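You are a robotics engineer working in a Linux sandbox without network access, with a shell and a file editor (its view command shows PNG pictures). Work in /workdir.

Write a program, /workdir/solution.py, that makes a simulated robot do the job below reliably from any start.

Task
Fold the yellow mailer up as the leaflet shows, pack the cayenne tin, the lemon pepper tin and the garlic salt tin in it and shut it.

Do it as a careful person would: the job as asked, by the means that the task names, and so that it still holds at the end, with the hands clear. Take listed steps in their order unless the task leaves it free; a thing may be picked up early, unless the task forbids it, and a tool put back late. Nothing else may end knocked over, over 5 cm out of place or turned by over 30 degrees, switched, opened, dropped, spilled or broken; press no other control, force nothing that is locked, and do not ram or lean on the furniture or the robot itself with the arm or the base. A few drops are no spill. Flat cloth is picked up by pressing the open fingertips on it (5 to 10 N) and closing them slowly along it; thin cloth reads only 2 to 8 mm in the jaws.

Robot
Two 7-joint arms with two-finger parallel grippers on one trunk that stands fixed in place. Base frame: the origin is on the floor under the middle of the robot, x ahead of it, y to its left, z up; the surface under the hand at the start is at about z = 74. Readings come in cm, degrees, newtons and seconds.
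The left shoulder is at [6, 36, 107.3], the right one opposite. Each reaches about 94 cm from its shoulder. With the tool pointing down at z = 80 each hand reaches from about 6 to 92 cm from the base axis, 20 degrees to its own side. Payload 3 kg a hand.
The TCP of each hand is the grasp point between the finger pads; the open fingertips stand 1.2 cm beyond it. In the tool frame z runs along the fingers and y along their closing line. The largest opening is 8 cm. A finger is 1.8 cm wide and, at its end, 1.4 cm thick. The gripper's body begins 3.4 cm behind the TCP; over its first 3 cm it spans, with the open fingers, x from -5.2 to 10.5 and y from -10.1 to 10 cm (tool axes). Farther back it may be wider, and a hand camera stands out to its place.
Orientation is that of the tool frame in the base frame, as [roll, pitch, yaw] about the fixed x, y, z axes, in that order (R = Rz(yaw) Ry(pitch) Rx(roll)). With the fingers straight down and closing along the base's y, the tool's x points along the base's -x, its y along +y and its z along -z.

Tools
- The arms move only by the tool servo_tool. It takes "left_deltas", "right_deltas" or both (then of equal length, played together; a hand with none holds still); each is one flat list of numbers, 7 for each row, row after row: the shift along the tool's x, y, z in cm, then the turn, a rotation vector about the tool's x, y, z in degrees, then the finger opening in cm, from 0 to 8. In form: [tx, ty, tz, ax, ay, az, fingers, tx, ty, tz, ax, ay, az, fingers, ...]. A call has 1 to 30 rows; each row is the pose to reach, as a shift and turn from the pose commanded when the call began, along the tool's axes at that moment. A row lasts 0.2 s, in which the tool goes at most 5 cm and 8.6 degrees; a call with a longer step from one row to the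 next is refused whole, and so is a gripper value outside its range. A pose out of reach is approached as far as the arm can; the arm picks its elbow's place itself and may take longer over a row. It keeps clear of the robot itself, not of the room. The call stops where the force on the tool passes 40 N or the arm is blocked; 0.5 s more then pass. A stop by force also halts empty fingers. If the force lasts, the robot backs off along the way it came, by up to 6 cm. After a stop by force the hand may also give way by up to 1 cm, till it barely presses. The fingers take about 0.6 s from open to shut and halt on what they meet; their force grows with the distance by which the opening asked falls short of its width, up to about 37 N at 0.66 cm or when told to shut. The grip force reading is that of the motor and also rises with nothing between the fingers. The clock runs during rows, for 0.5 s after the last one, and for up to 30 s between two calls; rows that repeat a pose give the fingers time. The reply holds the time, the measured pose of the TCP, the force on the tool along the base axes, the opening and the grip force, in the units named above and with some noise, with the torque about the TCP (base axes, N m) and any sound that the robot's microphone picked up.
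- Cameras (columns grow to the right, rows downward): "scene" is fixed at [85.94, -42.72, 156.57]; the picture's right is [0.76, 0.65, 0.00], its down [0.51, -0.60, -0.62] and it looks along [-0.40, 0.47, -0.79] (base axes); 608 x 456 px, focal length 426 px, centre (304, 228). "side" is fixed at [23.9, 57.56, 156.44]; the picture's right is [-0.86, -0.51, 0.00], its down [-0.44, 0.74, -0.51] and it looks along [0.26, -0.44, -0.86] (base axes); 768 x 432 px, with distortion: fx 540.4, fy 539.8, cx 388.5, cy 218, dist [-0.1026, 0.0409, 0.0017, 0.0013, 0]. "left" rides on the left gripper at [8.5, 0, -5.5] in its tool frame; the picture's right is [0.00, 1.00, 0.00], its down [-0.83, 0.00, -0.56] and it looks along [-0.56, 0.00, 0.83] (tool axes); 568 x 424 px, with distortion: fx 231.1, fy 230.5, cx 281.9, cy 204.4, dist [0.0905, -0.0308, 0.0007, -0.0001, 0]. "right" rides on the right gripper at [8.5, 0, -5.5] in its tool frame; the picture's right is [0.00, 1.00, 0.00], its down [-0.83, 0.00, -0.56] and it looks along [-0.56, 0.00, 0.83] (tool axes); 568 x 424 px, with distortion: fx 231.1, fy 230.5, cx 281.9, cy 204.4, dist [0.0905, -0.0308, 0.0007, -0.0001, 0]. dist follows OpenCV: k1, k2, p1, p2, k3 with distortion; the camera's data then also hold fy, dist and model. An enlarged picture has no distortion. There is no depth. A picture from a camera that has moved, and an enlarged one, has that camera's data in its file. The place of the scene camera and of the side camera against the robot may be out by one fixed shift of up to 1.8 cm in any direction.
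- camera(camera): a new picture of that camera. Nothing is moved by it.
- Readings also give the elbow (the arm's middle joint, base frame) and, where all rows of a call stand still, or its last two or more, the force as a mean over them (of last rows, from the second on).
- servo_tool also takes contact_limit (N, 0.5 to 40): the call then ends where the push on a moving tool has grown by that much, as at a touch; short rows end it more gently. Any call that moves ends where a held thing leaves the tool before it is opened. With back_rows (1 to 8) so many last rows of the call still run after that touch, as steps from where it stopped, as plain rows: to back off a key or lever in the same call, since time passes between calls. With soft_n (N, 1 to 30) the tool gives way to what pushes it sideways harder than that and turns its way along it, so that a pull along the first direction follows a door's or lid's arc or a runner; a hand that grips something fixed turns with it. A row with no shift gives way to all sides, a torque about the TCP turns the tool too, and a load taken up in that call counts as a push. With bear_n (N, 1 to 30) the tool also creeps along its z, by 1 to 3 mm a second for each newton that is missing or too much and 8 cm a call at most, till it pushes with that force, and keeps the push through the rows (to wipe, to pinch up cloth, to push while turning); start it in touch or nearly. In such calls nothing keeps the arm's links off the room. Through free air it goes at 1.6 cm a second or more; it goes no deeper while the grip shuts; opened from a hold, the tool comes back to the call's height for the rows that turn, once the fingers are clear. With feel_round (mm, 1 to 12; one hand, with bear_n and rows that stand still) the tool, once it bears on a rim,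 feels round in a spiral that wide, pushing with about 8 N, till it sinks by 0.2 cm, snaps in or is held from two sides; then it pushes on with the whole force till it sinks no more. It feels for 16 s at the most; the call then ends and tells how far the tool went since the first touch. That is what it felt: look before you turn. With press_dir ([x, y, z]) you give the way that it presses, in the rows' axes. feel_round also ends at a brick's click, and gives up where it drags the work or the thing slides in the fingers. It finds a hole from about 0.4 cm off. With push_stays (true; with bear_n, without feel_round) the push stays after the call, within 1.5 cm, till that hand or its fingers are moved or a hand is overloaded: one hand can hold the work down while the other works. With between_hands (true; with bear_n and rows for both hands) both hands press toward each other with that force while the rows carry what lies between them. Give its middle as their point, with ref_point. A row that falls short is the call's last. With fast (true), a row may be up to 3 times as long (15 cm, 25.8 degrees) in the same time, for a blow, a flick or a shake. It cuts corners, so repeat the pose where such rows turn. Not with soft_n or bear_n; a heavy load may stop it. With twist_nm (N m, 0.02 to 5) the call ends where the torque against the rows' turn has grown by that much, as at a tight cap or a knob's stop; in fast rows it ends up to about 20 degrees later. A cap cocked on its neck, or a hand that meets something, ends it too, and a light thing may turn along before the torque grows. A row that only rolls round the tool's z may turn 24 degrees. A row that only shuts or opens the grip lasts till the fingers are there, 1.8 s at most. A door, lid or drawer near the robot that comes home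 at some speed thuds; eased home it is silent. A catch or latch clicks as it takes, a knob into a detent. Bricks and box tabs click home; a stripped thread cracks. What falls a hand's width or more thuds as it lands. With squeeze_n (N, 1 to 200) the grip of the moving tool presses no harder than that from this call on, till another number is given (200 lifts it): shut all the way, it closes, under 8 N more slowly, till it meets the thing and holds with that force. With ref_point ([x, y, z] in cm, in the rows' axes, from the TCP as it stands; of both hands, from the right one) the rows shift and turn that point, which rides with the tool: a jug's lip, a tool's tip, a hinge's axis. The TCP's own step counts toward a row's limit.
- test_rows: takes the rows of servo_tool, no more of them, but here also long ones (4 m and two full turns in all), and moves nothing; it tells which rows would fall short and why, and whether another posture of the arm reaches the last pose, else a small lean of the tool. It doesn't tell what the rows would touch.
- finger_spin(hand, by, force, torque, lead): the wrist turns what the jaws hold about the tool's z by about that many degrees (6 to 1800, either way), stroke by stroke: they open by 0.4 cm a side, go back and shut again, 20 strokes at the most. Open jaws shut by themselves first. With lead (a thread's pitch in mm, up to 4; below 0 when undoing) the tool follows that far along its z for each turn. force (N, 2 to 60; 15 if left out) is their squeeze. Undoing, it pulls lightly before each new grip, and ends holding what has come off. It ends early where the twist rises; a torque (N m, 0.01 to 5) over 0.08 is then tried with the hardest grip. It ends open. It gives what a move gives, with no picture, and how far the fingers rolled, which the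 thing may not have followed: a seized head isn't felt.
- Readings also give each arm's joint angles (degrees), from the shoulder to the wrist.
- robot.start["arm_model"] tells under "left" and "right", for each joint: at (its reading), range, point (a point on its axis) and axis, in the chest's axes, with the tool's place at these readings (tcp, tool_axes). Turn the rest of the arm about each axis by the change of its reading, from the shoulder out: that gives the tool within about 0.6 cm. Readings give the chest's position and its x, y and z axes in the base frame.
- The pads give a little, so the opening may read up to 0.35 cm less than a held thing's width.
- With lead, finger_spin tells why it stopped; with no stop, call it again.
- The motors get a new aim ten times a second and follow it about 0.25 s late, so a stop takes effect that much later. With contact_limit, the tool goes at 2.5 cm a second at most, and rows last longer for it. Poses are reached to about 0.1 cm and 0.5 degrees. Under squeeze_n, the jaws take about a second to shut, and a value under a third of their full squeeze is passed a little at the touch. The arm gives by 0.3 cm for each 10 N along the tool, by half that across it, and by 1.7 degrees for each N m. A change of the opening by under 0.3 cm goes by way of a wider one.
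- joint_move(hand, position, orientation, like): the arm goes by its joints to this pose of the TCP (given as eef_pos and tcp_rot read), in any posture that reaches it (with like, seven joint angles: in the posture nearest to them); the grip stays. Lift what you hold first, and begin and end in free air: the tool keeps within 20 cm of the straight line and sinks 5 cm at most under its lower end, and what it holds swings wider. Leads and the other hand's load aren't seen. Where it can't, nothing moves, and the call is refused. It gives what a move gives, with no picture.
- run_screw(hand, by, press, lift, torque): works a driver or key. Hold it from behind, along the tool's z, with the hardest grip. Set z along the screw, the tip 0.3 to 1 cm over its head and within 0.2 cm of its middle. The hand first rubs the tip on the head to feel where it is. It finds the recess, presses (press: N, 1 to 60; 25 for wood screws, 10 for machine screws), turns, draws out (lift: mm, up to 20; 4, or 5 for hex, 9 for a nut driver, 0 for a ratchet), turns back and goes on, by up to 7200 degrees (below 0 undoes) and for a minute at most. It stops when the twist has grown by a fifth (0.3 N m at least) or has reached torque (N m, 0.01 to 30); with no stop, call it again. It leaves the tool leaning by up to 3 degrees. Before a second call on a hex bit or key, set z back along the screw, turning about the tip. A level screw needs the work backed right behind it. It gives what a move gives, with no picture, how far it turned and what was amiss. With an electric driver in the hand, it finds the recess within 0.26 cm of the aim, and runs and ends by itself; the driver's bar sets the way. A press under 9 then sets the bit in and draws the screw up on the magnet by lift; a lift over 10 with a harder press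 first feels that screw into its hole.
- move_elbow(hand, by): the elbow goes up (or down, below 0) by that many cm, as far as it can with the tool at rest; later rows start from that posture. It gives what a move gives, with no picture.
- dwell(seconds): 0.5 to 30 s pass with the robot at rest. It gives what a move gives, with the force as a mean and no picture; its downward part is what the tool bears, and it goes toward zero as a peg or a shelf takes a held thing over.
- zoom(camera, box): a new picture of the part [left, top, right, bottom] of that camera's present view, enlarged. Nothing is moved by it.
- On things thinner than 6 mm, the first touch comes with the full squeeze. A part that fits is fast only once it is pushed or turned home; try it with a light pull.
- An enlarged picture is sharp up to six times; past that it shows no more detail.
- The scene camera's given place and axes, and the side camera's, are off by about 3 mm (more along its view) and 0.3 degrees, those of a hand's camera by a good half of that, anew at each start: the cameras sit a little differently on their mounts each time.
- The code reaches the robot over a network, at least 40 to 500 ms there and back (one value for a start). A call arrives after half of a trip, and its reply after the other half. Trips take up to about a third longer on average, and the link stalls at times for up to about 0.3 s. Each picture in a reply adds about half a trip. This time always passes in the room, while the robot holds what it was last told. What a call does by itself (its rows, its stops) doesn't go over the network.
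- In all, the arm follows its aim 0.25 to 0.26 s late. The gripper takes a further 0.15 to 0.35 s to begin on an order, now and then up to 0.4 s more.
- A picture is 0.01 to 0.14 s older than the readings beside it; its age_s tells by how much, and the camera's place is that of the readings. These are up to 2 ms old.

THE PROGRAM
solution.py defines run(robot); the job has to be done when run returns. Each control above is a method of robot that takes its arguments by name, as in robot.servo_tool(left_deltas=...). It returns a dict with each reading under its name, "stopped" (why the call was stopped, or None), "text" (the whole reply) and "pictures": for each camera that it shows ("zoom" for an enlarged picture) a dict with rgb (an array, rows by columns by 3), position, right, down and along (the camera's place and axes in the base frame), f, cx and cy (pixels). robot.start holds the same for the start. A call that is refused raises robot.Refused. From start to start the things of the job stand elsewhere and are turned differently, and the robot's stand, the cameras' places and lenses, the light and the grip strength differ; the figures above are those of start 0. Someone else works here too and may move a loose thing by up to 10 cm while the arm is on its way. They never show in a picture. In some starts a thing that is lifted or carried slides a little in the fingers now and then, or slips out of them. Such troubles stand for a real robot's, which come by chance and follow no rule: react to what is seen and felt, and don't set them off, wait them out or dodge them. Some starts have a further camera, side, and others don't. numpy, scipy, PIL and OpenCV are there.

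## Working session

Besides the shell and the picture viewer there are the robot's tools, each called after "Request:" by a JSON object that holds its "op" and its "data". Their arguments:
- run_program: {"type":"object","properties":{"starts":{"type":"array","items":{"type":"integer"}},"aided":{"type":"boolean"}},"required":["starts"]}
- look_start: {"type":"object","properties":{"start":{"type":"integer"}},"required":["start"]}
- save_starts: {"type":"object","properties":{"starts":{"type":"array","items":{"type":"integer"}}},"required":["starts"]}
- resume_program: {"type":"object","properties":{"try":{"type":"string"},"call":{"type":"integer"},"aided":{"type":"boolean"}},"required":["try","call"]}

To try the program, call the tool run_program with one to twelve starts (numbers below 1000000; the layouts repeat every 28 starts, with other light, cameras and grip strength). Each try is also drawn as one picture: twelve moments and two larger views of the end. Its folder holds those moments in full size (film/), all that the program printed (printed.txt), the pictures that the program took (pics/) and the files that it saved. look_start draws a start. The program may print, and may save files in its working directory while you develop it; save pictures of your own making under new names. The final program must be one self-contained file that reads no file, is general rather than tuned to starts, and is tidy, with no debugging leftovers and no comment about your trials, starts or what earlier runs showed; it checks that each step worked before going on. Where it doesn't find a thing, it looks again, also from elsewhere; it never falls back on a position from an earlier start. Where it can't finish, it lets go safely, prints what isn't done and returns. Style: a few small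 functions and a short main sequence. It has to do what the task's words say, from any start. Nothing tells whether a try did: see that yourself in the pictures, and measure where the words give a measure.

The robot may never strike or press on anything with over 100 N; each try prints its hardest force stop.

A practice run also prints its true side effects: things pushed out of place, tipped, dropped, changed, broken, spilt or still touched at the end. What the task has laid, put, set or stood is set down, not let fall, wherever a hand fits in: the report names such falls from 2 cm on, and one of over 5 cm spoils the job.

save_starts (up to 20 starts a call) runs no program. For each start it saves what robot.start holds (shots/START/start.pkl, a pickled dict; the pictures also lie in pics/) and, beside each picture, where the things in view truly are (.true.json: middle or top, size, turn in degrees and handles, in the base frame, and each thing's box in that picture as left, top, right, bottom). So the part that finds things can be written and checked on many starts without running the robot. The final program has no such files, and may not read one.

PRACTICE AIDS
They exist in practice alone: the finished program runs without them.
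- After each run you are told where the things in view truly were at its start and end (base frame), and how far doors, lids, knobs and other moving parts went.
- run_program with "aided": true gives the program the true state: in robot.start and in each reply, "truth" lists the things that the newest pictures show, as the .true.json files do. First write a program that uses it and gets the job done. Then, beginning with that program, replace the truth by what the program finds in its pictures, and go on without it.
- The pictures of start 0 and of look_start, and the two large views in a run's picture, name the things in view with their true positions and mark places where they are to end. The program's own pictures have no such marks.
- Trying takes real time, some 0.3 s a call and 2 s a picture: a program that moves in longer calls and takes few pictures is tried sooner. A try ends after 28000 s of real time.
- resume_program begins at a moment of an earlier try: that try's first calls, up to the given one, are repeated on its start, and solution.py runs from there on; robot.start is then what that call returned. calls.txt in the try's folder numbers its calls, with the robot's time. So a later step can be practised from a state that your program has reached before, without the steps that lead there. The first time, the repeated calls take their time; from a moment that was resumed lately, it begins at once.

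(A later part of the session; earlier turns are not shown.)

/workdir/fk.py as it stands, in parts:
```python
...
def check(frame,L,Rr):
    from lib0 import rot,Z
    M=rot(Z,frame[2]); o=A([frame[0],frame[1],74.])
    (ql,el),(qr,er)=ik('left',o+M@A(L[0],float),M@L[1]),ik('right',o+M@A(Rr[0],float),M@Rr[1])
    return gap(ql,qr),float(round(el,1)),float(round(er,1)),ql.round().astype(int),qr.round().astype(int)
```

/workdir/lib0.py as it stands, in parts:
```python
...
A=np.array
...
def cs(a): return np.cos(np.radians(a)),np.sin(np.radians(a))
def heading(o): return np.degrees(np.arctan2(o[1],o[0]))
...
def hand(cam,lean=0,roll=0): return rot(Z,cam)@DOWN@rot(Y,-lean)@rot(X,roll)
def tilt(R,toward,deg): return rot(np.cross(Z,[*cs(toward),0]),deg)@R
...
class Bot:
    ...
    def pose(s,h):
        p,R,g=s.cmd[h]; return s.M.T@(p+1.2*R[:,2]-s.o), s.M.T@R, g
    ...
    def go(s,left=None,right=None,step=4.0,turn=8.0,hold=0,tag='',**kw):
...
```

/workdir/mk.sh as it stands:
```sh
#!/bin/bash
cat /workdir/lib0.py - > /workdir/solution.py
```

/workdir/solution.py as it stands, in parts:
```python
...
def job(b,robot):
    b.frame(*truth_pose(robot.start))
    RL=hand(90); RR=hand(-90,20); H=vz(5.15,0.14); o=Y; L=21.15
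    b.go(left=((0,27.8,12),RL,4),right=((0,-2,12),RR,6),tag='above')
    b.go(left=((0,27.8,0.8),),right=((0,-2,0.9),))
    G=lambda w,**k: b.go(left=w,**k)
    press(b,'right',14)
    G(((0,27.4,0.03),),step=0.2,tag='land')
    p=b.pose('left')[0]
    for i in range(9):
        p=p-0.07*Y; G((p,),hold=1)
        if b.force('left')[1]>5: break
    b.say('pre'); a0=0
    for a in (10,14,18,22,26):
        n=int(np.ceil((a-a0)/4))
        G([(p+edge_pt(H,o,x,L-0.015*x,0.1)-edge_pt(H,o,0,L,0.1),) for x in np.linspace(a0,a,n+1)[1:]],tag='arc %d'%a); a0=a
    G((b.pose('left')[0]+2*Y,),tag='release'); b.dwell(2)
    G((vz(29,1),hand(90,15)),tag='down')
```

Request:
{"op": "run_program", "data": {"starts": [14], "aided": true}}

```text
start 14: the program ran to its end; ended at 7 s after 5 calls; force stops 1, the hardest at 40 N; side effects: fry mailer is still touched; picture: runs/037_start14/film.png
truly, at the start (base frame, cm): yellow mailer middle [52.2, 21.9, 74.1], turned -23.0 degrees; cayenne tin middle [47.2, -18.7, 75.6], turned -105.0 degrees; yellow mailer inside top [52.4, 22.3, 74.3], turned -23.0 degrees; lemon pepper tin middle [55.3, -21.3, 75.6], turned -110.0 degrees; garlic salt tin middle [63.4, -24.0, 75.6], turned -104.0 degrees; yellow mailer back wall middle [55.3, 29.4, 74.1], turned to -0.0 degrees (shut 90.0, open 0.0); yellow mailer right back ear middle [66.1, 24.7, 74.1], turned to 0.0 degrees (shut 90.0, open 0.0); yellow mailer right lid wing middle [68.4, 32.6, 74.1], turned to 0.0 degrees (shut 90.0, open 0.0); yellow mailer lid middle [58.4, 36.7, 74.1], turned to -0.0 degrees (shut 90.0, open 0.0); yellow mailer right outer wall middle [64.0, 17.0, 74.1], turned to -0.0 degrees (shut 90.0, open 0.0); yellow mailer right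 wall top middle [67.0, 15.7, 74.1], turned to -0.0 degrees (shut 90.0, open 0.0); yellow mailer tuck flap middle [61.3, 43.7, 74.1], turned to -0.0 degrees (shut 90.0, open 0.0); yellow mailer right inner wall middle [70.0, 14.5, 74.1], turned to -0.0 degrees (shut 90.0, open 0.0); yellow mailer left back ear middle [44.4, 33.8, 74.1], turned to 0.0 degrees (shut 90.0, open 0.0); yellow mailer left lid wing middle [48.4, 40.9, 74.1], turned to 0.0 degrees (shut 90.0, open 0.0); yellow mailer front wall middle [49.1, 14.5, 74.1], turned to 0.0 degrees (shut 90.0, open 0.0)
truly, at the end (base frame, cm): yellow mailer middle [52.3, 22.0, 74.1], turned -23.0 degrees; cayenne tin middle [47.2, -18.7, 75.6], turned -105.0 degrees; yellow mailer inside top [52.4, 22.4, 74.3], turned -23.0 degrees; lemon pepper tin middle [55.3, -21.3, 75.6], turned -110.0 degrees; yellow mailer tuck flap middle [61.4, 43.8, 74.2], turned to 0.0 degrees (shut 90.0, open 0.0); yellow mailer front wall middle [49.2, 14.6, 74.2], turned to 0.1 degrees (shut 90.0, open 0.0); yellow mailer back wall middle [55.4, 29.5, 74.2], turned to 0.0 degrees (shut 90.0, open 0.0); yellow mailer lid middle [58.5, 36.8, 74.2], turned to 0.0 degrees (shut 90.0, open 0.0); yellow mailer left front ear middle [38.4, 19.2, 74.2], turned to 0.0 degrees (shut 90.0, open 0.0); yellow mailer left outer wall middle [40.5, 27.0, 74.2], turned to 0.0 degrees (shut 90.0, open 0.0); yellow mailer right front ear middle [60.1, 10.2, 74.2], turned to 0.0 degrees (shut 90.0, open 0.0); yellow mailer right outer wall middle [64.1, 17.1, 74.2], turned to 0.0 degrees (shut 90.0, open 0.0); yellow mailer left back ear middle [44.5, 33.9, 74.2], turned to 0.0 degrees (shut 90.0, open 0.0); yellow mailer right back ear middle [66.2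, 24.8, 74.2], turned to 0.0 degrees (shut 90.0, open 0.0); yellow mailer left lid wing middle [48.5, 41.0, 74.2], turned to 0.0 degrees (shut 90.0, open 0.0); yellow mailer right lid wing middle [68.5, 32.7, 74.2], turned to 0.0 degrees (shut 90.0, open 0.0)
truly, parts that move: yellow mailer back wall turns from 90 (shut) to 0 (open) degrees: -0 at the start, -0 to -0 on the way, 0 at the end; yellow mailer right back ear turns from 90 (shut) to 0 (open) degrees: 0 at the start, 0 to 0 on the way, 0 at the end; yellow mailer right lid wing turns from 90 (shut) to 0 (open) degrees: 0 at the start, 0 to 0 on the way, 0 at the end; yellow mailer lid turns from 90 (shut) to 0 (open) degrees: -0 at the start, -0 to -0 on the way, 0 at the end; yellow mailer right outer wall turns from 90 (shut) to 0 (open) degrees: -0 at the start, -0 to -0 on the way, 0 at the end; yellow mailer right wall top turns from 90 (shut) to 0 (open) degrees: -0 at the start, -0 to -0 on the way, -0 at the end; yellow mailer tuck flap turns from 90 (shut) to 0 (open) degrees: -0 at the start, -0 to -0 on the way, 0 at the end; yellow mailer right inner wall turns from 90 (shut) to 0 (open) degrees: -0 at the start, -0 to -0 on the way, -0 at the end
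[1] above L[-0.01 27.84 12.1 ] R[ 0.   -1.93 12.02] M=52.2,21.9,-22.7
[3] bear R[-0.03 -1.96  0.62] F[-0.2 -0.5  1.9] q[ 37  52  14  98 -13  13 -11] stopped in row 4 (right hand): the force on the tool passed its limit at 40 N (the readings are from after the stop); the commanded pose is now the measured one M=52.3,22.0,-22.8
HALT
   [4] pic side  
   [5] pic scene
```

```bash
cd /workdir; cat >> lib0.py <<'E'
def press(b,h,n=9,d=(0,0,-1),rows=7):
    for i in range(3):
        try: b.go(**{h:(None,)},hold=rows,bear_n=n,push_stays=True,press_dir=[float(x) for x in b.pose(h)[1].T@A(d,float)],tag='bear'); return
        except Halt: pass
    raise Halt
def rest(H,o,a,r,lean,d):
    c,s=cs(a); R=hand(heading(o),lean); C=H+r*(c*o+s*Z)+0.14*(s*o-c*Z)
    return (C+0.9*R[:,0]+d*R[:,2],R)
E
sed -n '/^def job/,$p' solution.py | sed "s/press(b,'right',14)/press(b,'right',10)/; s/RR=hand(-90,20)/RR=hand(-90,10)/" > job.tmp; ./mk.sh < job.tmp
```

```text
(no output)
```

Request:
{"op": "run_program", "data": {"starts": [14], "aided": true}}

```text
start 14: the program ran to its end; ended at 24 s after 18 calls; force stops 0; side effects: fry mailer is still touched; picture: runs/038_start14/film.png
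truly, at the start (base frame, cm): yellow mailer middle [52.2, 21.9, 74.1], turned -23.0 degrees; cayenne tin middle [47.2, -18.7, 75.6], turned -105.0 degrees; yellow mailer inside top [52.4, 22.3, 74.3], turned -23.0 degrees; lemon pepper tin middle [55.3, -21.3, 75.6], turned -110.0 degrees; garlic salt tin middle [63.4, -24.0, 75.6], turned -104.0 degrees; yellow mailer back wall middle [55.3, 29.4, 74.1], turned to -0.0 degrees (shut 90.0, open 0.0); yellow mailer right back ear middle [66.1, 24.7, 74.1], turned to 0.0 degrees (shut 90.0, open 0.0); yellow mailer right lid wing middle [68.4, 32.6, 74.1], turned to 0.0 degrees (shut 90.0, open 0.0); yellow mailer lid middle [58.4, 36.7, 74.1], turned to -0.0 degrees (shut 90.0, open 0.0); yellow mailer right outer wall middle [64.0, 17.0, 74.1], turned to -0.0 degrees (shut 90.0, open 0.0); yellow mailer right wall top middle [67.0, 15.7, 74.1], turned to -0.0 degrees (shut 90.0, open 0.0); yellow mailer tuck flap middle [61.3, 43.7, 74.1], turned to -0.0 degrees (shut 90.0, open 0.0); yellow mailer right inner wall middle [70.0, 14.5, 74.1], turned to -0.0 degrees (shut 90.0, open 0.0); yellow mailer left back ear middle [44.4, 33.8, 74.1], turned to 0.0 degrees (shut 90.0, open 0.0); yellow mailer left lid wing middle [48.4, 40.9, 74.1], turned to 0.0 degrees (shut 90.0, open 0.0); yellow mailer front wall middle [49.1, 14.5, 74.1], turned to 0.0 degrees (shut 90.0, open 0.0)
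truly, at the end (base frame, cm): yellow mailer middle [52.2, 21.9, 74.1], turned -23.0 degrees; cayenne tin middle [47.2, -18.7, 75.6], turned -105.0 degrees; yellow mailer inside top [52.4, 22.3, 74.3], turned -23.0 degrees; lemon pepper tin middle [55.3, -21.3, 75.6], turned -110.0 degrees; yellow mailer tuck flap middle [61.3, 43.7, 74.2], turned to 0.6 degrees (shut 90.0, open 0.0); yellow mailer front wall middle [49.1, 14.5, 74.2], turned to 0.2 degrees (shut 90.0, open 0.0); yellow mailer back wall middle [55.4, 29.4, 74.2], turned to 0.1 degrees (shut 90.0, open 0.0); yellow mailer right outer wall middle [64.1, 17.0, 74.2], turned to 0.0 degrees (shut 90.0, open 0.0); yellow mailer left outer wall middle [40.4, 26.9, 74.1], turned to 0.0 degrees (shut 90.0, open 0.0); yellow mailer right front ear middle [60.0, 10.1, 74.2], turned to 0.0 degrees (shut 90.0, open 0.0); yellow mailer left front ear middle [38.3, 19.1, 74.2], turned to 0.0 degrees (shut 90.0, open 0.0); yellow mailer lid middle [58.4, 36.8, 74.2], turned to -0.2 degrees (shut 90.0, open 0.0); yellow mailer right back ear middle [66.1, 24.8, 74.2], turned to 0.0 degrees (shut 90.0, open 0.0); yellow mailer left back ear middle [44.5, 33.8, 74.2], turned to 0.0 degrees (shut 90.0, open 0.0); yellow mailer right wall top middle [67.1, 15.8, 74.2], turned to -0.0 degrees (shut 90.0, open 0.0); yellow mailer left wall top middle [37.4, 28.1, 74.2], turned to -0.0 degrees (shut 90.0, open 0.0)
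truly, parts that move: yellow mailer back wall turns from 90 (shut) to 0 (open) degrees: -0 at the start, -0 to 12.8 on the way, 0.1 at the end; yellow mailer right back ear turns from 90 (shut) to 0 (open) degrees: 0 at the start, 0 to 0 on the way, 0 at the end; yellow mailer right lid wing turns from 90 (shut) to 0 (open) degrees: 0 at the start, 0 to 0 on the way, -0 at the end; yellow mailer lid turns from 90 (shut) to 0 (open) degrees: -0 at the start, -0.2 to 15.3 on the way, -0.2 at the end; yellow mailer right outer wall turns from 90 (shut) to 0 (open) degrees: -0 at the start, -0 to -0 on the way, 0 at the end; yellow mailer right wall top turns from 90 (shut) to 0 (open) degrees: -0 at the start, -0 to -0 on the way, -0 at the end; yellow mailer tuck flap turns from 90 (shut) to 0 (open) degrees: -0 at the start, -0 to 6.2 on the way, 0.6 at the end; yellow mailer right inner wall turns from 90 (shut) to 0 (open) degrees: -0 at the start, -0 to -0 on the way, -0 at the end
[1] above L[-0.05 27.79 12.06] R[-0.06 -1.89 12.02] M=52.2,21.9,-22.7
[3] bear R[ 0.02 -2.    0.45] F[ 0.2 -1.9  8.1] M=52.2,22.0,-22.6
[4] land L[-0.04 27.33  0.04] M=52.2,22.0,-22.8
[10] pre L[-0.02 27.2   0.1 ] d[-0.02  0.22  0.07] F[0.  6.2 0.3] R[ 0.02 -2.01  0.45] F[ 0.1 -2.7 10. ] M=52.2,22.0,-22.6
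[11] arc 10 L[ 0.01 26.83  3.7 ] d[0.01 0.3  0.02] F[0.9 6.  0.2] M=52.2,21.9,-22.7 bw=5 l=6 tf=2
[12] arc 14 L[ 0.02 26.52  5.14] d[0.02 0.34 0.04] F[-1.2  5.7 -0.2] bw=7 l=8 tf=3
[13] arc 18 L[-0.02 26.03  6.6 ] d[-0.02  0.3   0.11] F[2.  7.4 1.7] bw=9 l=11 tf=4
[14] arc 22 L[-0.01 25.52  7.91] d[-0.01  0.34  0.07] F[-0.8  6.7  1.8] bw=11 l=13 tf=5
[15] arc 26 L[-0.01 24.91  9.17] d[-0.01  0.36  0.03] F[0.4 6.8 1.6] bw=13 l=15 tf=6
[16] release L[-0.09 26.61  9.22] M=52.2,21.9,-22.6 bw=0 l=0 tf=1
[17] dwell L[-0.07 26.61  9.24] R[ 0.04 -2.01  0.46] F[-0.7 -4.4  9.1] 
[18] down L[ 0.01 28.91  1.  ] M=52.2,21.9,-22.5
```

```bash
cd /workdir; for r in runs/01[5-9]* runs/02[0-3]*; do echo "== $r"; grep -E "[a-z]+=?-?[0-9]+( |$)" $r/printed.txt | grep -E "stroke|poke|back|dwell|release|lift|hold|push" | sed 's/right joints allow.*\]//; s/left joints allow.*\]//' | cut -c1-150 | head -24; done 2>/dev/null | head -150
```

```text
== runs/015_start14
== runs/016_start14
[8] push 26 L[-0.09 26.62  0.23] d[-0.09  0.62  0.23] F[-0.6 13.2  0.2] M52.0,21.4,-22.6 row=1
== runs/017_start14
[24] back L[-0.01  7.78  3.5 ] M52.3,22.0,-22.8 fw=1 l=5
== runs/018_start14
[26] back L[-0.06  7.88  3.48] M52.1,21.5,-23.0 fw=1
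== runs/019_start14
== runs/020_start14
[9] poke L[ 0.03 18.98  2.79] M52.2,21.7,-22.5 tf=1
[10] back L[-0.04 24.98  7.99] M52.2,21.7,-22.4 tf=1
== runs/021_start14
== runs/022_start14
== runs/023_start5
[7] stroke 1 L[-0.03 26.97  2.35] d[-0.03  0.47  0.18] F[ 0.7 13.7  0.6] M43.7,19.4,-25.9 l=7 tf=4
```

```bash
cd /workdir; for r in runs/00[5-9]* runs/01[0-4]* runs/017* runs/021* runs/022* runs/023*; do echo "== $r"; sed 's/right joints allow.*\]//; s/left joints allow.*\]//; s/ M[0-9.,-]*//' $r/printed.txt | awk 'length>8' | grep -E "=|ear" | cut -c1-130 | head -22; done 2>/dev/null | head -120
```

```text
== runs/005_start12
[2] above t=2.2 L tip[-3.03  0.04 10.03] cmd[-3. -0. 10.] F[-0.4 -0.4 -0.1] g0.0 R tip[2.990e+01 2.000e-02 1.506e+01] cmd[30.  0. 
[3] near t=3.4 L tip[-2.96  0.03  1.46] cmd[-3.  -0.   1.5] F[ 0.5 -1.3 -0.5] g0.0 
[4] touch t=5.6 L tip[-3.06 -0.03  0.32] cmd[-3.06 -0.03  0.32] F[-0.3 -0.9  1.2] g0.0  stopped in row 8 (left hand): the force on
[5] dwell t=6.6 L tip[-3.06 -0.03  0.32] cmd[-3.06 -0.03  0.32] F[-0.6 -0.6 -0.4] g0.0 R tip[29.93  0.03 15.06] cmd[30.  0. 15.] F
[6] near t=8.0 R tip[24.91  0.1   1.62] cmd[25.   0.   1.5] F[0.2 1.4 0.8] g0.01 
[7] touch t=10.6 R tip[24.89  0.11  0.03] cmd[24.89  0.11  0.03] F[0.6 0.2 0.8] g0.01  stopped in row 10 (right hand): the force o
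[8] dwell t=11.6 L tip[-3.05 -0.02  0.32] cmd[-3.06 -0.03  0.32] F[-0.  -0.5 -0.3] g0.0 R tip[24.89  0.11  0.03] cmd[24.89  0.11  
[9] press t=12.8 L tip[-3.05 -0.02  0.31] cmd[-3.06 -0.03  0.02] F[-1.9 -2.9  7.7] g0.0 
   [10] [50.4, 18.9, 74.1],-89.0,0 bw=0 fw=0 lbe=0 lfe=0 low=0 lwt=-0 rbe=0 rfe=0 riw=-0 row=0 rwt=-0
   [11] [50.4, 18.9, 74.1],-89.0,0 bw=0 fw=0 lbe=0 lfe=0 low=0 lwt=-0 rbe=0 rfe=0 riw=-0 row=0 rwt=-0
== runs/006_start12
[2] above t=3.1 L tip[-2.03 -4.04  9.97] cmd[-2. -4. 10.] F[-0.5 -0.4 -0.2] g0.0 R tip[19.95 -7.56 10.14] cmd[20.  -7.5 10. ] F[-0
[3] near t=4.2 L tip[-1.94 -4.    1.  ] cmd[-2. -4.  1.] F[ 0.6 -0.3  0.3] g0.0 R tip[15.97 -7.46  1.04] cmd[16.  -7.5  1. ] F[-0.
[4] press t=6.0 L tip[-1.99 -4.01  0.33] cmd[-2.  -4.  -0.2] F[-1.7 -3.2 13.5] g0.0 R tip[16.03 -7.51  0.11] cmd[16.   -7.5   0.05
[7] edge t=8.1 R tip[15.12 -7.49  0.04] cmd[15.12 -7.49  0.04] F[ 0.4  0.2 -0.3] g0.01 stopped in row 7 (right hand): the force on
[8] dwell t=9.1 L tip[-1.99 -4.02  0.34] cmd[-2.  -4.  -0.2] F[ 0.7 -0.6  0.4] g0.0 R tip[15.14 -7.49  0.03] cmd[15.12 -7.49  0.04
[9] push t=10.5 R tip[15.02 -7.5   0.04] cmd[14.94 -7.5   0.05] F[ 0.6 -0.1 -0.1] g0.01
[10] lift t=12.0 R tip[14.96 -7.56  0.45] cmd[14.92 -7.5   0.5 ] F[-0.8  0.8  0.6] g0.01
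[11] lift t=13.8 R tip[14.89 -7.5   0.99] cmd[14.84 -7.5   1.  ] F[ 0.5  1.3 -0.2] g0.01
[12] lift t=15.5 R tip[14.72 -7.52  1.52] cmd[14.7 -7.5  1.5] F[-0.2 -0.4  0.2] g0.01
[13] lift t=17.3 R tip[14.54 -7.51  2.03] cmd[14.5 -7.5  2. ] F[ 0.7  0.9 -0.1] g0.01
== runs/007_start12
[2] above t=3.1 L tip[-2.06 -4.08  9.98] cmd[-2. -4. 10.] F[-0.5 -0.3 -0.3] g0.0 R tip[19.96 -7.59 10.1 ] cmd[20.  -7.5 10. ] F[-0
[3] near t=4.2 L tip[-1.93 -4.03  0.8 ] cmd[-2.  -4.   0.8] F[ 0.6 -1.5 -0.4] g0.0 R tip[15.97 -7.42  1.05] cmd[16.  -7.5  1. ] F[
[4] press t=5.2 L tip[-1.99 -4.05  0.35] cmd[-1.99 -4.05  0.35] F[-0.2  1.7 -0.4] g0.13 stops so far: 1, the hardest at 40 N stopp
[5] down t=7.0 R tip[16.02 -7.39  0.13] cmd[16.   -7.5   0.05] F[0.2 1.4 0.7] g0.01 stops so far: 1, the hardest at 40 N
[7] edge t=8.4 R tip[15.65 -7.45  0.05] cmd[15.65 -7.45  0.05] F[ 0.2 -0.8 -0.1] g0.01 stops so far: 1, the hardest at 40 N stoppe
[8] dwell t=9.4 L tip[-1.99 -4.04  0.36] cmd[-1.99 -4.05  0.35] F[ 0.1  1.  -1. ] g0.0 R tip[15.64 -7.46  0.05] cmd[15.65 -7.45  0
[9] push t=10.8 R tip[15.32 -7.5   0.07] cmd[15.34 -7.5   0.05] F[0.3 0.6 0.3] g0.01 stops so far: 1, the hardest at 40 N
[10] lift t=12.3 R tip[15.3  -7.53  0.5 ] cmd[15.31 -7.5   0.5 ] F[ 0.7 -0.2  0.4] g0.01 stops so far: 1, the hardest at 40 N
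[11] lift t=14.1 R tip[15.31 -7.49  1.07] cmd[15.23 -7.5   1.  ] F[0.2 0.2 0.5] g0.01 stops so far: 1, the hardest at 40 N
[12] lift t=15.9 R tip[15.1  -7.51  1.55] cmd[15.1 -7.5  1.5] F[ 0.1 -0.1  0.7] g0.01 stops so far: 1, the hardest at 40 N
[13] lift t=17.6 R tip[14.92 -7.48  2.07] cmd[14.9 -7.5  2. ] F[-0.5 -0.1 -0.9] g0.01 stops so far: 1, the hardest at 40 N
[14] dwell t=18.7 L tip[-1.98 -4.05  0.36] cmd[-1.99 -4.05  0.35] F[ 0.2 -0.5  0.1] g0.0 R tip[14.92 -7.48  2.07] cmd[14.9 -7.5  2
== runs/008_start12
[2] above t=3.1 L tip[-2.03 -4.04  9.97] cmd[-2. -4. 10.] F[-0.5 -0.4 -0.2] g0.0 R tip[19.95 -7.56 10.14] cmd[20.  -7.5 10. ] F[-0
[3] near t=4.2 L tip[-1.97 -3.96  0.76] cmd[-2.  -4.   0.8] F[ 0.3 -0.2  0.3] g0.0 R tip[16.   -7.49  1.04] cmd[16.  -7.5  1. ] F[
[4] press t=6.0 L tip[-2.01 -3.96  0.32] cmd[-2.  -4.  -0.4] F[-2.4 -4.9 18.9] g0.0
[5] dwell t=7.0 L tip[-2.01 -3.95  0.32] cmd[-2.  -4.  -0.4] F[-2.3 -6.  19.1] g0.0 R tip[16.01 -7.53  1.04] cmd[16.  -7.5  1. ] F
[6] down t=8.8 R tip[15.99 -7.53  0.11] cmd[16.   -7.5   0.05] F[-0.1 -0.8 -0.8] g0.01
[7] dwell t=9.8 L tip[-2.01 -3.95  0.32] cmd[-2.  -4.  -0.4] F[-3.1 -5.1 18.4] g0.0 R tip[15.99 -7.52  0.11] cmd[16.   -7.5   0.05
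[9] push t=11.9 L tip[-2.01 -3.94  0.32] cmd[-2.  -4.  -0.4] F[-3.2 -5.3 19. ] g0.0 R tip[15.14 -7.48  0.05] cmd[14.85 -7.5   0.05
[10] lift t=13.4 L tip[-2.01 -3.93  0.32] cmd[-2.  -4.  -0.4] F[-2.2 -5.6 18.5] g0.0 R tip[15.12 -7.49  0.39] cmd[14.82 -7.5   0.5
   [10] [50.4, 18.9, 74.1],-89.0,0 rfe=4
[11] lift t=15.2 L tip[-2.02 -3.93  0.32] cmd[-2.  -4.  -0.4] F[-2.5 -3.9 18.4] g0.0 R tip[15.06 -7.48  0.98] cmd[14.74 -7.5   1. 
   [11] [50.4, 18.9, 74.1],-89.0,0 rfe=11
[12] lift t=16.9 L tip[-2.03 -3.92  0.32] cmd[-2.  -4.  -0.4] F[-2.3 -4.2 17.4] g0.0 R tip[14.95 -7.46  1.45] cmd[14.61 -7.5   1.5
   [12] [50.4, 18.9, 74.1],-89.0,0 rfe=17
[13] lift t=18.7 L tip[-2.03 -3.91  0.32] cmd[-2.  -4.  -0.4] F[-2.7 -4.2 18.7] g0.0 R tip[14.78 -7.48  1.94] cmd[14.41 -7.5   2. 
   [13] [50.4, 18.9, 74.1],-89.0,0 rfe=23
[14] dwell t=19.7 L tip[-2.03 -3.91  0.32] cmd[-2.  -4.  -0.4] F[-3.1 -3.2 18.8] g0.0 R tip[14.77 -7.48  1.94] cmd[14.41 -7.5   2.
   [14] [50.4, 18.9, 74.1],-89.0,0 rfe=23
   [16] [50.4, 18.9, 74.1],-89.0,0 rfe=23
== runs/009_start12
[2]  t=3.2 L tip[-2.04 -4.05  9.99] cmd[-2. -4. 10.] F[-0.4 -0.2 -0.1] g0.0 R tip[19.92 -7.59 10.13] cmd[20.  -7.5 10. ] F[-0.3 -0
[3]  t=4.4 L tip[-1.97 -4.01  0.83] cmd[-2.  -4.   0.8] F[ 0.4 -0.2  0.6] g0.0 R tip[15.99 -7.46  1.09] cmd[16.  -7.5  1. ] F[ 0.2
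[4]  t=5.8 L tip[-2.01 -4.    0.31] cmd[-2.  -4.  -0.3] F[-2.7 -5.9 17. ] g0.0 R tip[16.02 -7.52  0.1 ] cmd[16.   -7.5   0.05] F[-
   [25] [50.8, 19.7, 74.2],-90.0,0 rfe=16
== runs/010_start12
[2]  t=3.0 L tip[-1.96 -4.02  9.98] cmd[-2. -4. 10.] F[-0.1 -0.3  0. ] g0.0 R tip[19.94 -7.47 10.15] cmd[20.  -7.5 10. ] F[-0.3 -0
[3]  t=4.2 L tip[-1.96 -3.95  0.76] cmd[-2.  -4.   0.8] F[ 0.7 -1.1 -0.5] g0.0 R tip[15.99 -7.51  1.05] cmd[16.  -7.5  1. ] F[-0.2
[4]  t=5.5 L tip[-2.04 -3.99  0.32] cmd[-2.  -4.  -0.3] F[-2.5 -2.8 16.1] g0.0 R tip[15.96 -7.52  0.11] cmd[16.   -7.5   0.05] F[-
   [19] [51.8, 23.2, 74.2],-97.0,0 rfe=29
== runs/011_start12
[2]  t=3.4 L tip[-7.04 -4.01  9.92] cmd[-7. -4. 10.] F[-0.1 -0.2 -0.2] g0.0 R tip[19.98 -7.49 10.16] cmd[20.  -7.5 10. ] F[-0.1 -0
[3]  t=4.5 L tip[-7.   -4.    0.79] cmd[-7.  -4.   0.8] F[ 0.5 -1.2 -0.5] g0.0 R tip[16.01 -7.49  0.95] cmd[16.  -7.5  1. ] F[-0. 
[4]  t=5.9 L tip[-7.01 -3.94  0.32] cmd[-7.  -4.  -0.3] F[ 0.1 -1.6 14.7] g0.0 R tip[16.01 -7.49  0.1 ] cmd[16.   -7.5   0.05] F[ 
   [12] [50.4, 18.9, 74.1],-89.0,0 rfe=1
   [25] [50.4, 18.9, 74.1],-89.0,0 rfe=1
== runs/012_start12
[2]  t=3.3 L tip[-7.05 -4.04  9.99] cmd[-7. -4. 10.] F[-0.1 -0.2 -0.2] g0.0 R tip[20.03 -7.47 10.15] cmd[20.  -7.5 10. ] F[-0.3 -0
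[3]  t=4.5 L tip[-6.98 -3.94  0.71] cmd[-7.  -4.   0.8] F[ 0.6 -1.1 -0.7] g0.0 R tip[16.06 -7.42  0.95] cmd[16.  -7.5  1. ] F[0.1 
[4]  t=5.9 L tip[-7.02 -3.93  0.32] cmd[-7.  -4.  -0.3] F[-0.2 -3.6 14.6] g0.0 R tip[16.01 -7.49  0.03] cmd[16.   -7.5  -0.02] F[0
   [13] [50.4, 18.9, 74.1],-89.0,0 rfe=89
   [26] [50.4, 18.9, 74.1],-89.0,0 rfe=91
== runs/013_start12
== runs/014_start14
[2]  t=2.4 L tip[ 0.01  1.96 11.92] cmd[-0.  2. 12.] F[-0.3 -0.   0.8] g7.98
[3]  t=3.6 L tip[-0.07  1.86  0.91] cmd[-0.  2.  1.] F[ 0.3 -0.3  0.3] g7.98
[4] press t=5.4 L tip[0.08 1.92 0.32] cmd[-0.  2.  0.] F[0.1 0.5 5.3] g7.99
[5] drag t=7.7 L tip[-0.02  1.98  0.31] cmd[0. 2. 0.] F[0.3 1.9 8.2] g8.0
[6]  t=9.0 L tip[-0.14  2.06 12.04] cmd[ 0.  2. 12.] F[-0.4  0.3  0.2] g8.01
[8]  t=12.6 L tip[-0.09 15.   10.17] cmd[ 0.  28.5  8. ] F[-0.   0.6 -0.2] g0.0 R tip[ 10.84 -22.55  26.26] cmd[ -0. -10.  20.] F[
[9]  t=14.9 L tip[-0.05 14.89  3.19] cmd[ 0.  28.5  1. ] F[ 0.4 -0.5  0. ] g0.0 R tip[ 12.98 -18.93   7.34] cmd[ 0.  -4.   1.5] F[
[10] hold t=16.6 L tip[-0.35 14.83  2.12] cmd[ 0.   28.2  -0.02] F[0.2 0.2 0.3] g0.0 R tip[ 12.93 -18.78   5.84] cmd[ 0. -4.  0.] 
[11] edge t=18.4 L tip[-1.56 14.7   2.13] cmd[-0.  26.9  0. ] F[-0.5 -0.2  0.3] g0.0
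[12] arc t=21.2 L tip[-4.87 14.26  6.83] cmd[ 0.   23.63  4.7 ] F[ 0.1 -0.6  0. ] g0.0
[13] down t=22.4 L tip[-4.32 14.21  5.09] cmd[-0.  24.2  3. ] F[-0.1  0.1 -0.2] g0.0
[14] curl t=26.7 L tip[-21.77  11.9   19.27] cmd[-0.    6.51 17.15] F[-0.4 -0.3  0.3] g0.0
[17] under t=30.1 L tip[-15.47  12.85   6.22] cmd[-0.  13.   4.2] F[0.1 1.  0.1] g0.0
[19] 90 t=32.0 L tip[-22.41  11.98   6.74] cmd[0.   5.93 4.7 ] F[-0.8 -0.3 -0.5] g0.0
[21] 120 t=33.5 L tip[-24.99  11.53   6.27] cmd[-0.    3.39  4.17] F[-0.5 -0.5 -0.8] g0.0
[22] 150 t=35.2 L tip[-27.62  11.2    4.99] cmd[0.   0.72 2.86] F[0.6 0.  0. ] g0.0
[24] dwell t=42.1 L tip[-27.62  11.2    5.  ] cmd[0.   0.72 2.86] F[-0.1 -0.5 -0.2] g0.0 R tip[ 12.88 -18.8    5.86] cmd[ 0. -4.  
[25] free t=46.2 L tip[-8.45 13.64 10.04] cmd[-0. 20.  8.] F[-1.3  0.1  0.1] g0.0
== runs/017_start14
[6] arc L[-0.06 26.52  5.32] d[-0.06  0.19  0.05] F[0.2 4.9 1.2] bw=8 l=8 tf=2
[7] arc L[-0.05 15.98 17.41] fw=1 l=5
   [8]  fw=1 l=5
[9] lean L[ 0.01 15.2  14.83] fw=1 l=5
[10] lid L[ 0.   10.91 11.67] fw=1 l=5
[11] lid L[-0.09  8.04  8.67] fw=1 l=5
   [12]  fw=1 l=5
[13] wall L[-0.04  6.27  4.05] fw=1 l=5
   [14]  fw=1 l=5
[15] wall 95 L[-0.1   5.47  4.06] fw=1 l=5
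[16] wall 105 L[-0.05  4.7   3.96] F[-1.3  0.3  0.4] fw=1 l=5
[17] wall 115 L[-0.09  4.05  3.59] fw=1 l=5
[18] wall 125 L[0.   3.48 3.54] fw=1 l=5
[19] wall 135 L[-0.05  2.83  3.01] fw=1 l=5
[20] wall 145 L[-0.05  1.99  2.63] fw=1 l=5
[21] wall 155 L[-0.09  0.72  2.44] fw=1 l=5
   [22]  fw=1 l=5
   [23]  fw=1 l=5
[24] back L[-0.01  7.78  3.5 ] fw=1 l=5
== runs/021_start14
== runs/022_start14
== runs/023_start5
[7] stroke 1 L[-0.03 26.97  2.35] d[-0.03  0.47  0.18] F[ 0.7 13.7  0.6] l=7 tf=4
```

```bash
cd /workdir; for r in runs/012* runs/013*; do sed 's/right joints allow.*\]//; s/left joints allow.*\]//' $r/printed.txt | sed -E 's/L tip.*R tip/R/; s/ cmd\[[^]]*\]//; s/ t=[0-9.]+//; s/ g[0-9.]+//' | cut -c1-110 | tail -42; done
```

```text
[2]  R[20.03 -7.47 10.15] F[-0.3 -0.4 -0.2]
[3]  R[16.06 -7.42  0.95] F[0.1 0.1 0.3]
[4]  R[16.01 -7.49  0.03] F[0.1 0.3 1.3]
   [5]  M[50.3, 18.9, 74.1],-89.0,0
push [15.11 -7.52  0.02] [ 7.3 -1.6  4.3] [-0.0] None
arc [12.83 -7.48  4.23] [ 5.3 -3.3  6.2] [60.0] None
  back [15.   -7.55  1.  ] [-0.2 -0.1  0.5] [26.6] None
in [12.87 -7.54  2.04] [ 1.2 -0.8 -0.5] [45.9] None
fold 60 [12.09 -7.55  2.62] [ 0.9 -0.2  0. ] [59.9] None
   back [15.04 -7.51  1.24] [0.  0.4 0. ] [30.0] None
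fold 90 [10.38 -7.53  3.2 ] [ 0.7  0.6 -0.2] [89.0] None
   [13]  M[50.4, 18.9, 74.1],-89.0,0 rfe=89
   back [15.04 -7.53  1.15] [ 0.5 -0.2 -0.4] [45.7] None
fold 105 [ 9.51 -7.53  3.11] [ 1.8 -0.1  1.2] [103.4] None
   back [14.98 -7.6   1.2 ] [-0.3  0.7  1.2] [53.9] None
fold 120 [ 8.6  -7.5   2.81] [0.3 0.9 0.1] [118.4] None
   back [15.   -7.56  1.24] [ 0.4 -0.3  0.1] [62.5] None
fold 135 [ 7.79 -7.53  2.25] [-0.1  0.6  0.8] [134.4] None
   back [15.02 -7.53  1.16] [ 0.4 -0.3 -0.2] [71.8] None
fold 150 [ 5.85 -7.56  2.68] [0.9 0.6 1.5] [149.3] None
   back [14.96 -7.55  1.16] [-0.  -0.4  0.7] [82.0] None
fold 165 [ 5.43 -7.52  1.81] [0.  0.4 0.3] [165.0] None
   back [14.97 -7.55  1.2 ] [ 0.1  0.5 -0.3] [91.0] None
dwell [14.97 -7.54  1.21] [ 0.1 -0.3  0.5] [91.0] None
   [26]  M[50.4, 18.9, 74.1],-89.0,0 rfe=91
fold 120 0 [ 0.8  0.6 -0.2] [119.7] 
   back [ 0.3 -0.7  0.5] [59.9] 
fold 120 0 [0.1 0.1 0.7] [119.9] 
   back [0.5 0.7 0.4] [62.6] 
fold 120 0 [ 1.  -0.4  0.6] [119.5] 
   back [-1.1 -1.3 -0.2] [64.4] 
fold 120 3 [ 0.7  0.7 -0.7] [120.0] 
dwell [ 0.9 -0.5  0.3] [119.9] 
   back [-0.5  0.   0.5] [69.3] 
fold 120 10 [0.4 1.4 0.2] [119.2] 
dwell [ 1.4 -0.5 -1. ] [119.4] 
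   back [-0.2 -1.2  0.1] [70.3] 
fold 120 30 [ 0.9  0.6 -0.5] [119.5] 
dwell [ 1.4 -1.   0.2] [119.4] 
   back [ 0.1 -0.6  0.4] [70.3] 
fold 120 30 [-0.3  0.4  0.2] [119.2] 
dwell [ 0.5  0.5 -0.1] [118.8] 
   back [-0.2  0.1 -0.4] [70.3] 
fold 120 0 [0.6 0.5 0.3] [120.6] 
   back [-0.7 -0.1 -0.4] [70.6] 
dwell [0.  0.3 0. ] [70.5] 
fold 150 [0.8 0.1 1.4] [149.1] 
dwell [ 0.6 -0.4  0.3] [149.3] 
   back [0.5 0.3 0.1] [89.4] 
dwell [-0.9 -0.8  0.1] [89.3] 
```

```bash
cd /workdir; python3 - <<'E'
from fk import *
from lib0 import *
def T(name,yaw,L,R):
    o=[]
    for xc in (42,50):
        r=check((xc,22,yaw),L,R); o.append(f"{r[0]} e{max(r[1:3])} qL{r[3][[3,5]]} qR{r[4][[3,5]]}")
    print(name,*o,sep=' | ')
for ul,uh in ((-7,7),(7,-7),(0,0)):
    for lean in (0,20):
        T(f'A front R@{ul} Lhold@{uh} lean{lean}',0,((uh,3,.5),hand(90,lean)),((ul,-12,0),hand(-90)))
for lean in (0,20,35):
    T(f'B front L lifts lean{lean}',-90,((-7,-12,0),hand(-90)),((7,-1,.5),tilt(hand(-90),0,lean)))
    T(f'B front R lifts lean{lean}',-90,((-7,-1,.5),tilt(hand(-90),180,lean)),((7,-12,0),hand(-90)))
    T(f'B tuck L lifts lean{lean}',-90,((-5,27,0),hand(-90)),((6,14,.5),tilt(hand(-90),-30,lean)))
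    T(f'B side Lend/Rpinch lean{lean}',-90,((-9.5,0,3),hand(-90)),((5,-5.15,3),hand(0,lean)))
    T(f'B side Rend/Lpinch lean{lean}',-90,((-5,-5.15,3),hand(180,lean)),((9.5,0,3),hand(-90)))
E
```

```text
A front R@-7 Lhold@7 lean0 | (1.1, 3, 4) e0.0 qL[145  11] qR[125  23] | (0.7, 3, 4) e0.0 qL[130  19] qR[115  28]
A front R@-7 Lhold@7 lean20 | (5.4, 3, 5) e0.0 qL[145   9] qR[125  23] | (4.8, 3, 5) e0.0 qL[131  17] qR[115  28]
A front R@7 Lhold@-7 lean0 | (8.4, 4, 3) e0.0 qL[168  -4] qR[106  32] | (7.0, 4, 3) e0.0 qL[155   5] qR[91 40]
A front R@7 Lhold@-7 lean20 | (4.9, 3, 5) e0.0 qL[158  12] qR[106  32] | (3.2, 3, 3) e0.0 qL[152   6] qR[91 40]
A front R@0 Lhold@0 lean0 | (5.0, 4, 4) e0.0 qL[157   4] qR[116  27] | (3.9, 3, 3) e0.0 qL[143  12] qR[104  33]
A front R@0 Lhold@0 lean20 | (1.1, 3, 5) e0.0 qL[152   6] qR[116  27] | (2.6, 3, 5) e0.0 qL[143  10] qR[104  33]
B front L lifts lean0 | (3.6, 5, 6) e2.6 qL[174 -13] qR[109  30] | (4.2, 3, 3) e0.0 qL[165  -3] qR[97 36]
B front R lifts lean0 | (-2.3, 3, 4) e0.0 qL[160   1] qR[121  24] | (-2.8, 3, 4) e0.0 qL[147  10] qR[113  28]
B tuck L lifts lean0 | (-5.2, 3, 4) e0.0 qL[105  31] qR[80 44] | (-5.3, 3, 4) e0.0 qL[82 43] qR[54 57]
B side Lend/Rpinch lean0 | (-1.4, 3, 4) e0.0 qL[161   6] qR[111  33] | (-1.8, 3, 4) e0.0 qL[147  14] qR[100  38]
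B side Rend/Lpinch lean0 | (1.9, 5, 6) e0.0 qL[168   2] qR[114  31] | (1.9, 5, 6) e0.0 qL[154  10] qR[101  37]
B front L lifts lean20 | (5.0, 3, 3) e2.6 qL[174 -13] qR[120   5] | (6.0, 3, 3) e0.0 qL[165  -3] qR[108  13]
B front R lifts lean20 | (5.7, 3, 4) e0.0 qL[153  14] qR[121  24] | (4.3, 3, 5) e0.0 qL[143  16] qR[113  28]
B tuck L lifts lean20 | (0.4, 3, 6) e0.0 qL[105  31] qR[98 12] | (0.5, 3, 6) e0.0 qL[82 43] qR[80 22]
B side Lend/Rpinch lean20 | (5.2, 3, 5) e0.0 qL[161   6] qR[123   5] | (4.9, 3, 5) e0.0 qL[147  14] qR[113  12]
B side Rend/Lpinch lean20 | (1.1, 3, 5) e0.0 qL[160  17] qR[114  31] | (2.1, 3, 5) e0.0 qL[151  15] qR[101  37]
B front L lifts lean35 | (7.0, 3, 3) e2.6 qL[174 -13] qR[120 -10] | (8.5, 3, 3) e0.0 qL[165  -3] qR[111   1]
B front R lifts lean35 | (10.2, 3, 6) e0.0 qL[151  32] qR[121  24] | (9.7, 3, 6) e0.0 qL[140  31] qR[113  28]
B tuck L lifts lean35 | (3.3, 3, 6) e0.0 qL[105  31] qR[104 -10] | (3.3, 3, 6) e0.0 qL[82 43] qR[89  0]
B side Lend/Rpinch lean35 | (8.5, 3, 3) e0.0 qL[161   6] qR[128 -13] | (8.1, 3, 3) e0.0 qL[147  14] qR[118  -4]
B side Rend/Lpinch lean35 | (7.5, 3, 6) e0.0 qL[159  34] qR[114  31] | (7.3, 3, 6) e0.0 qL[148  32] qR[101  37]
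```

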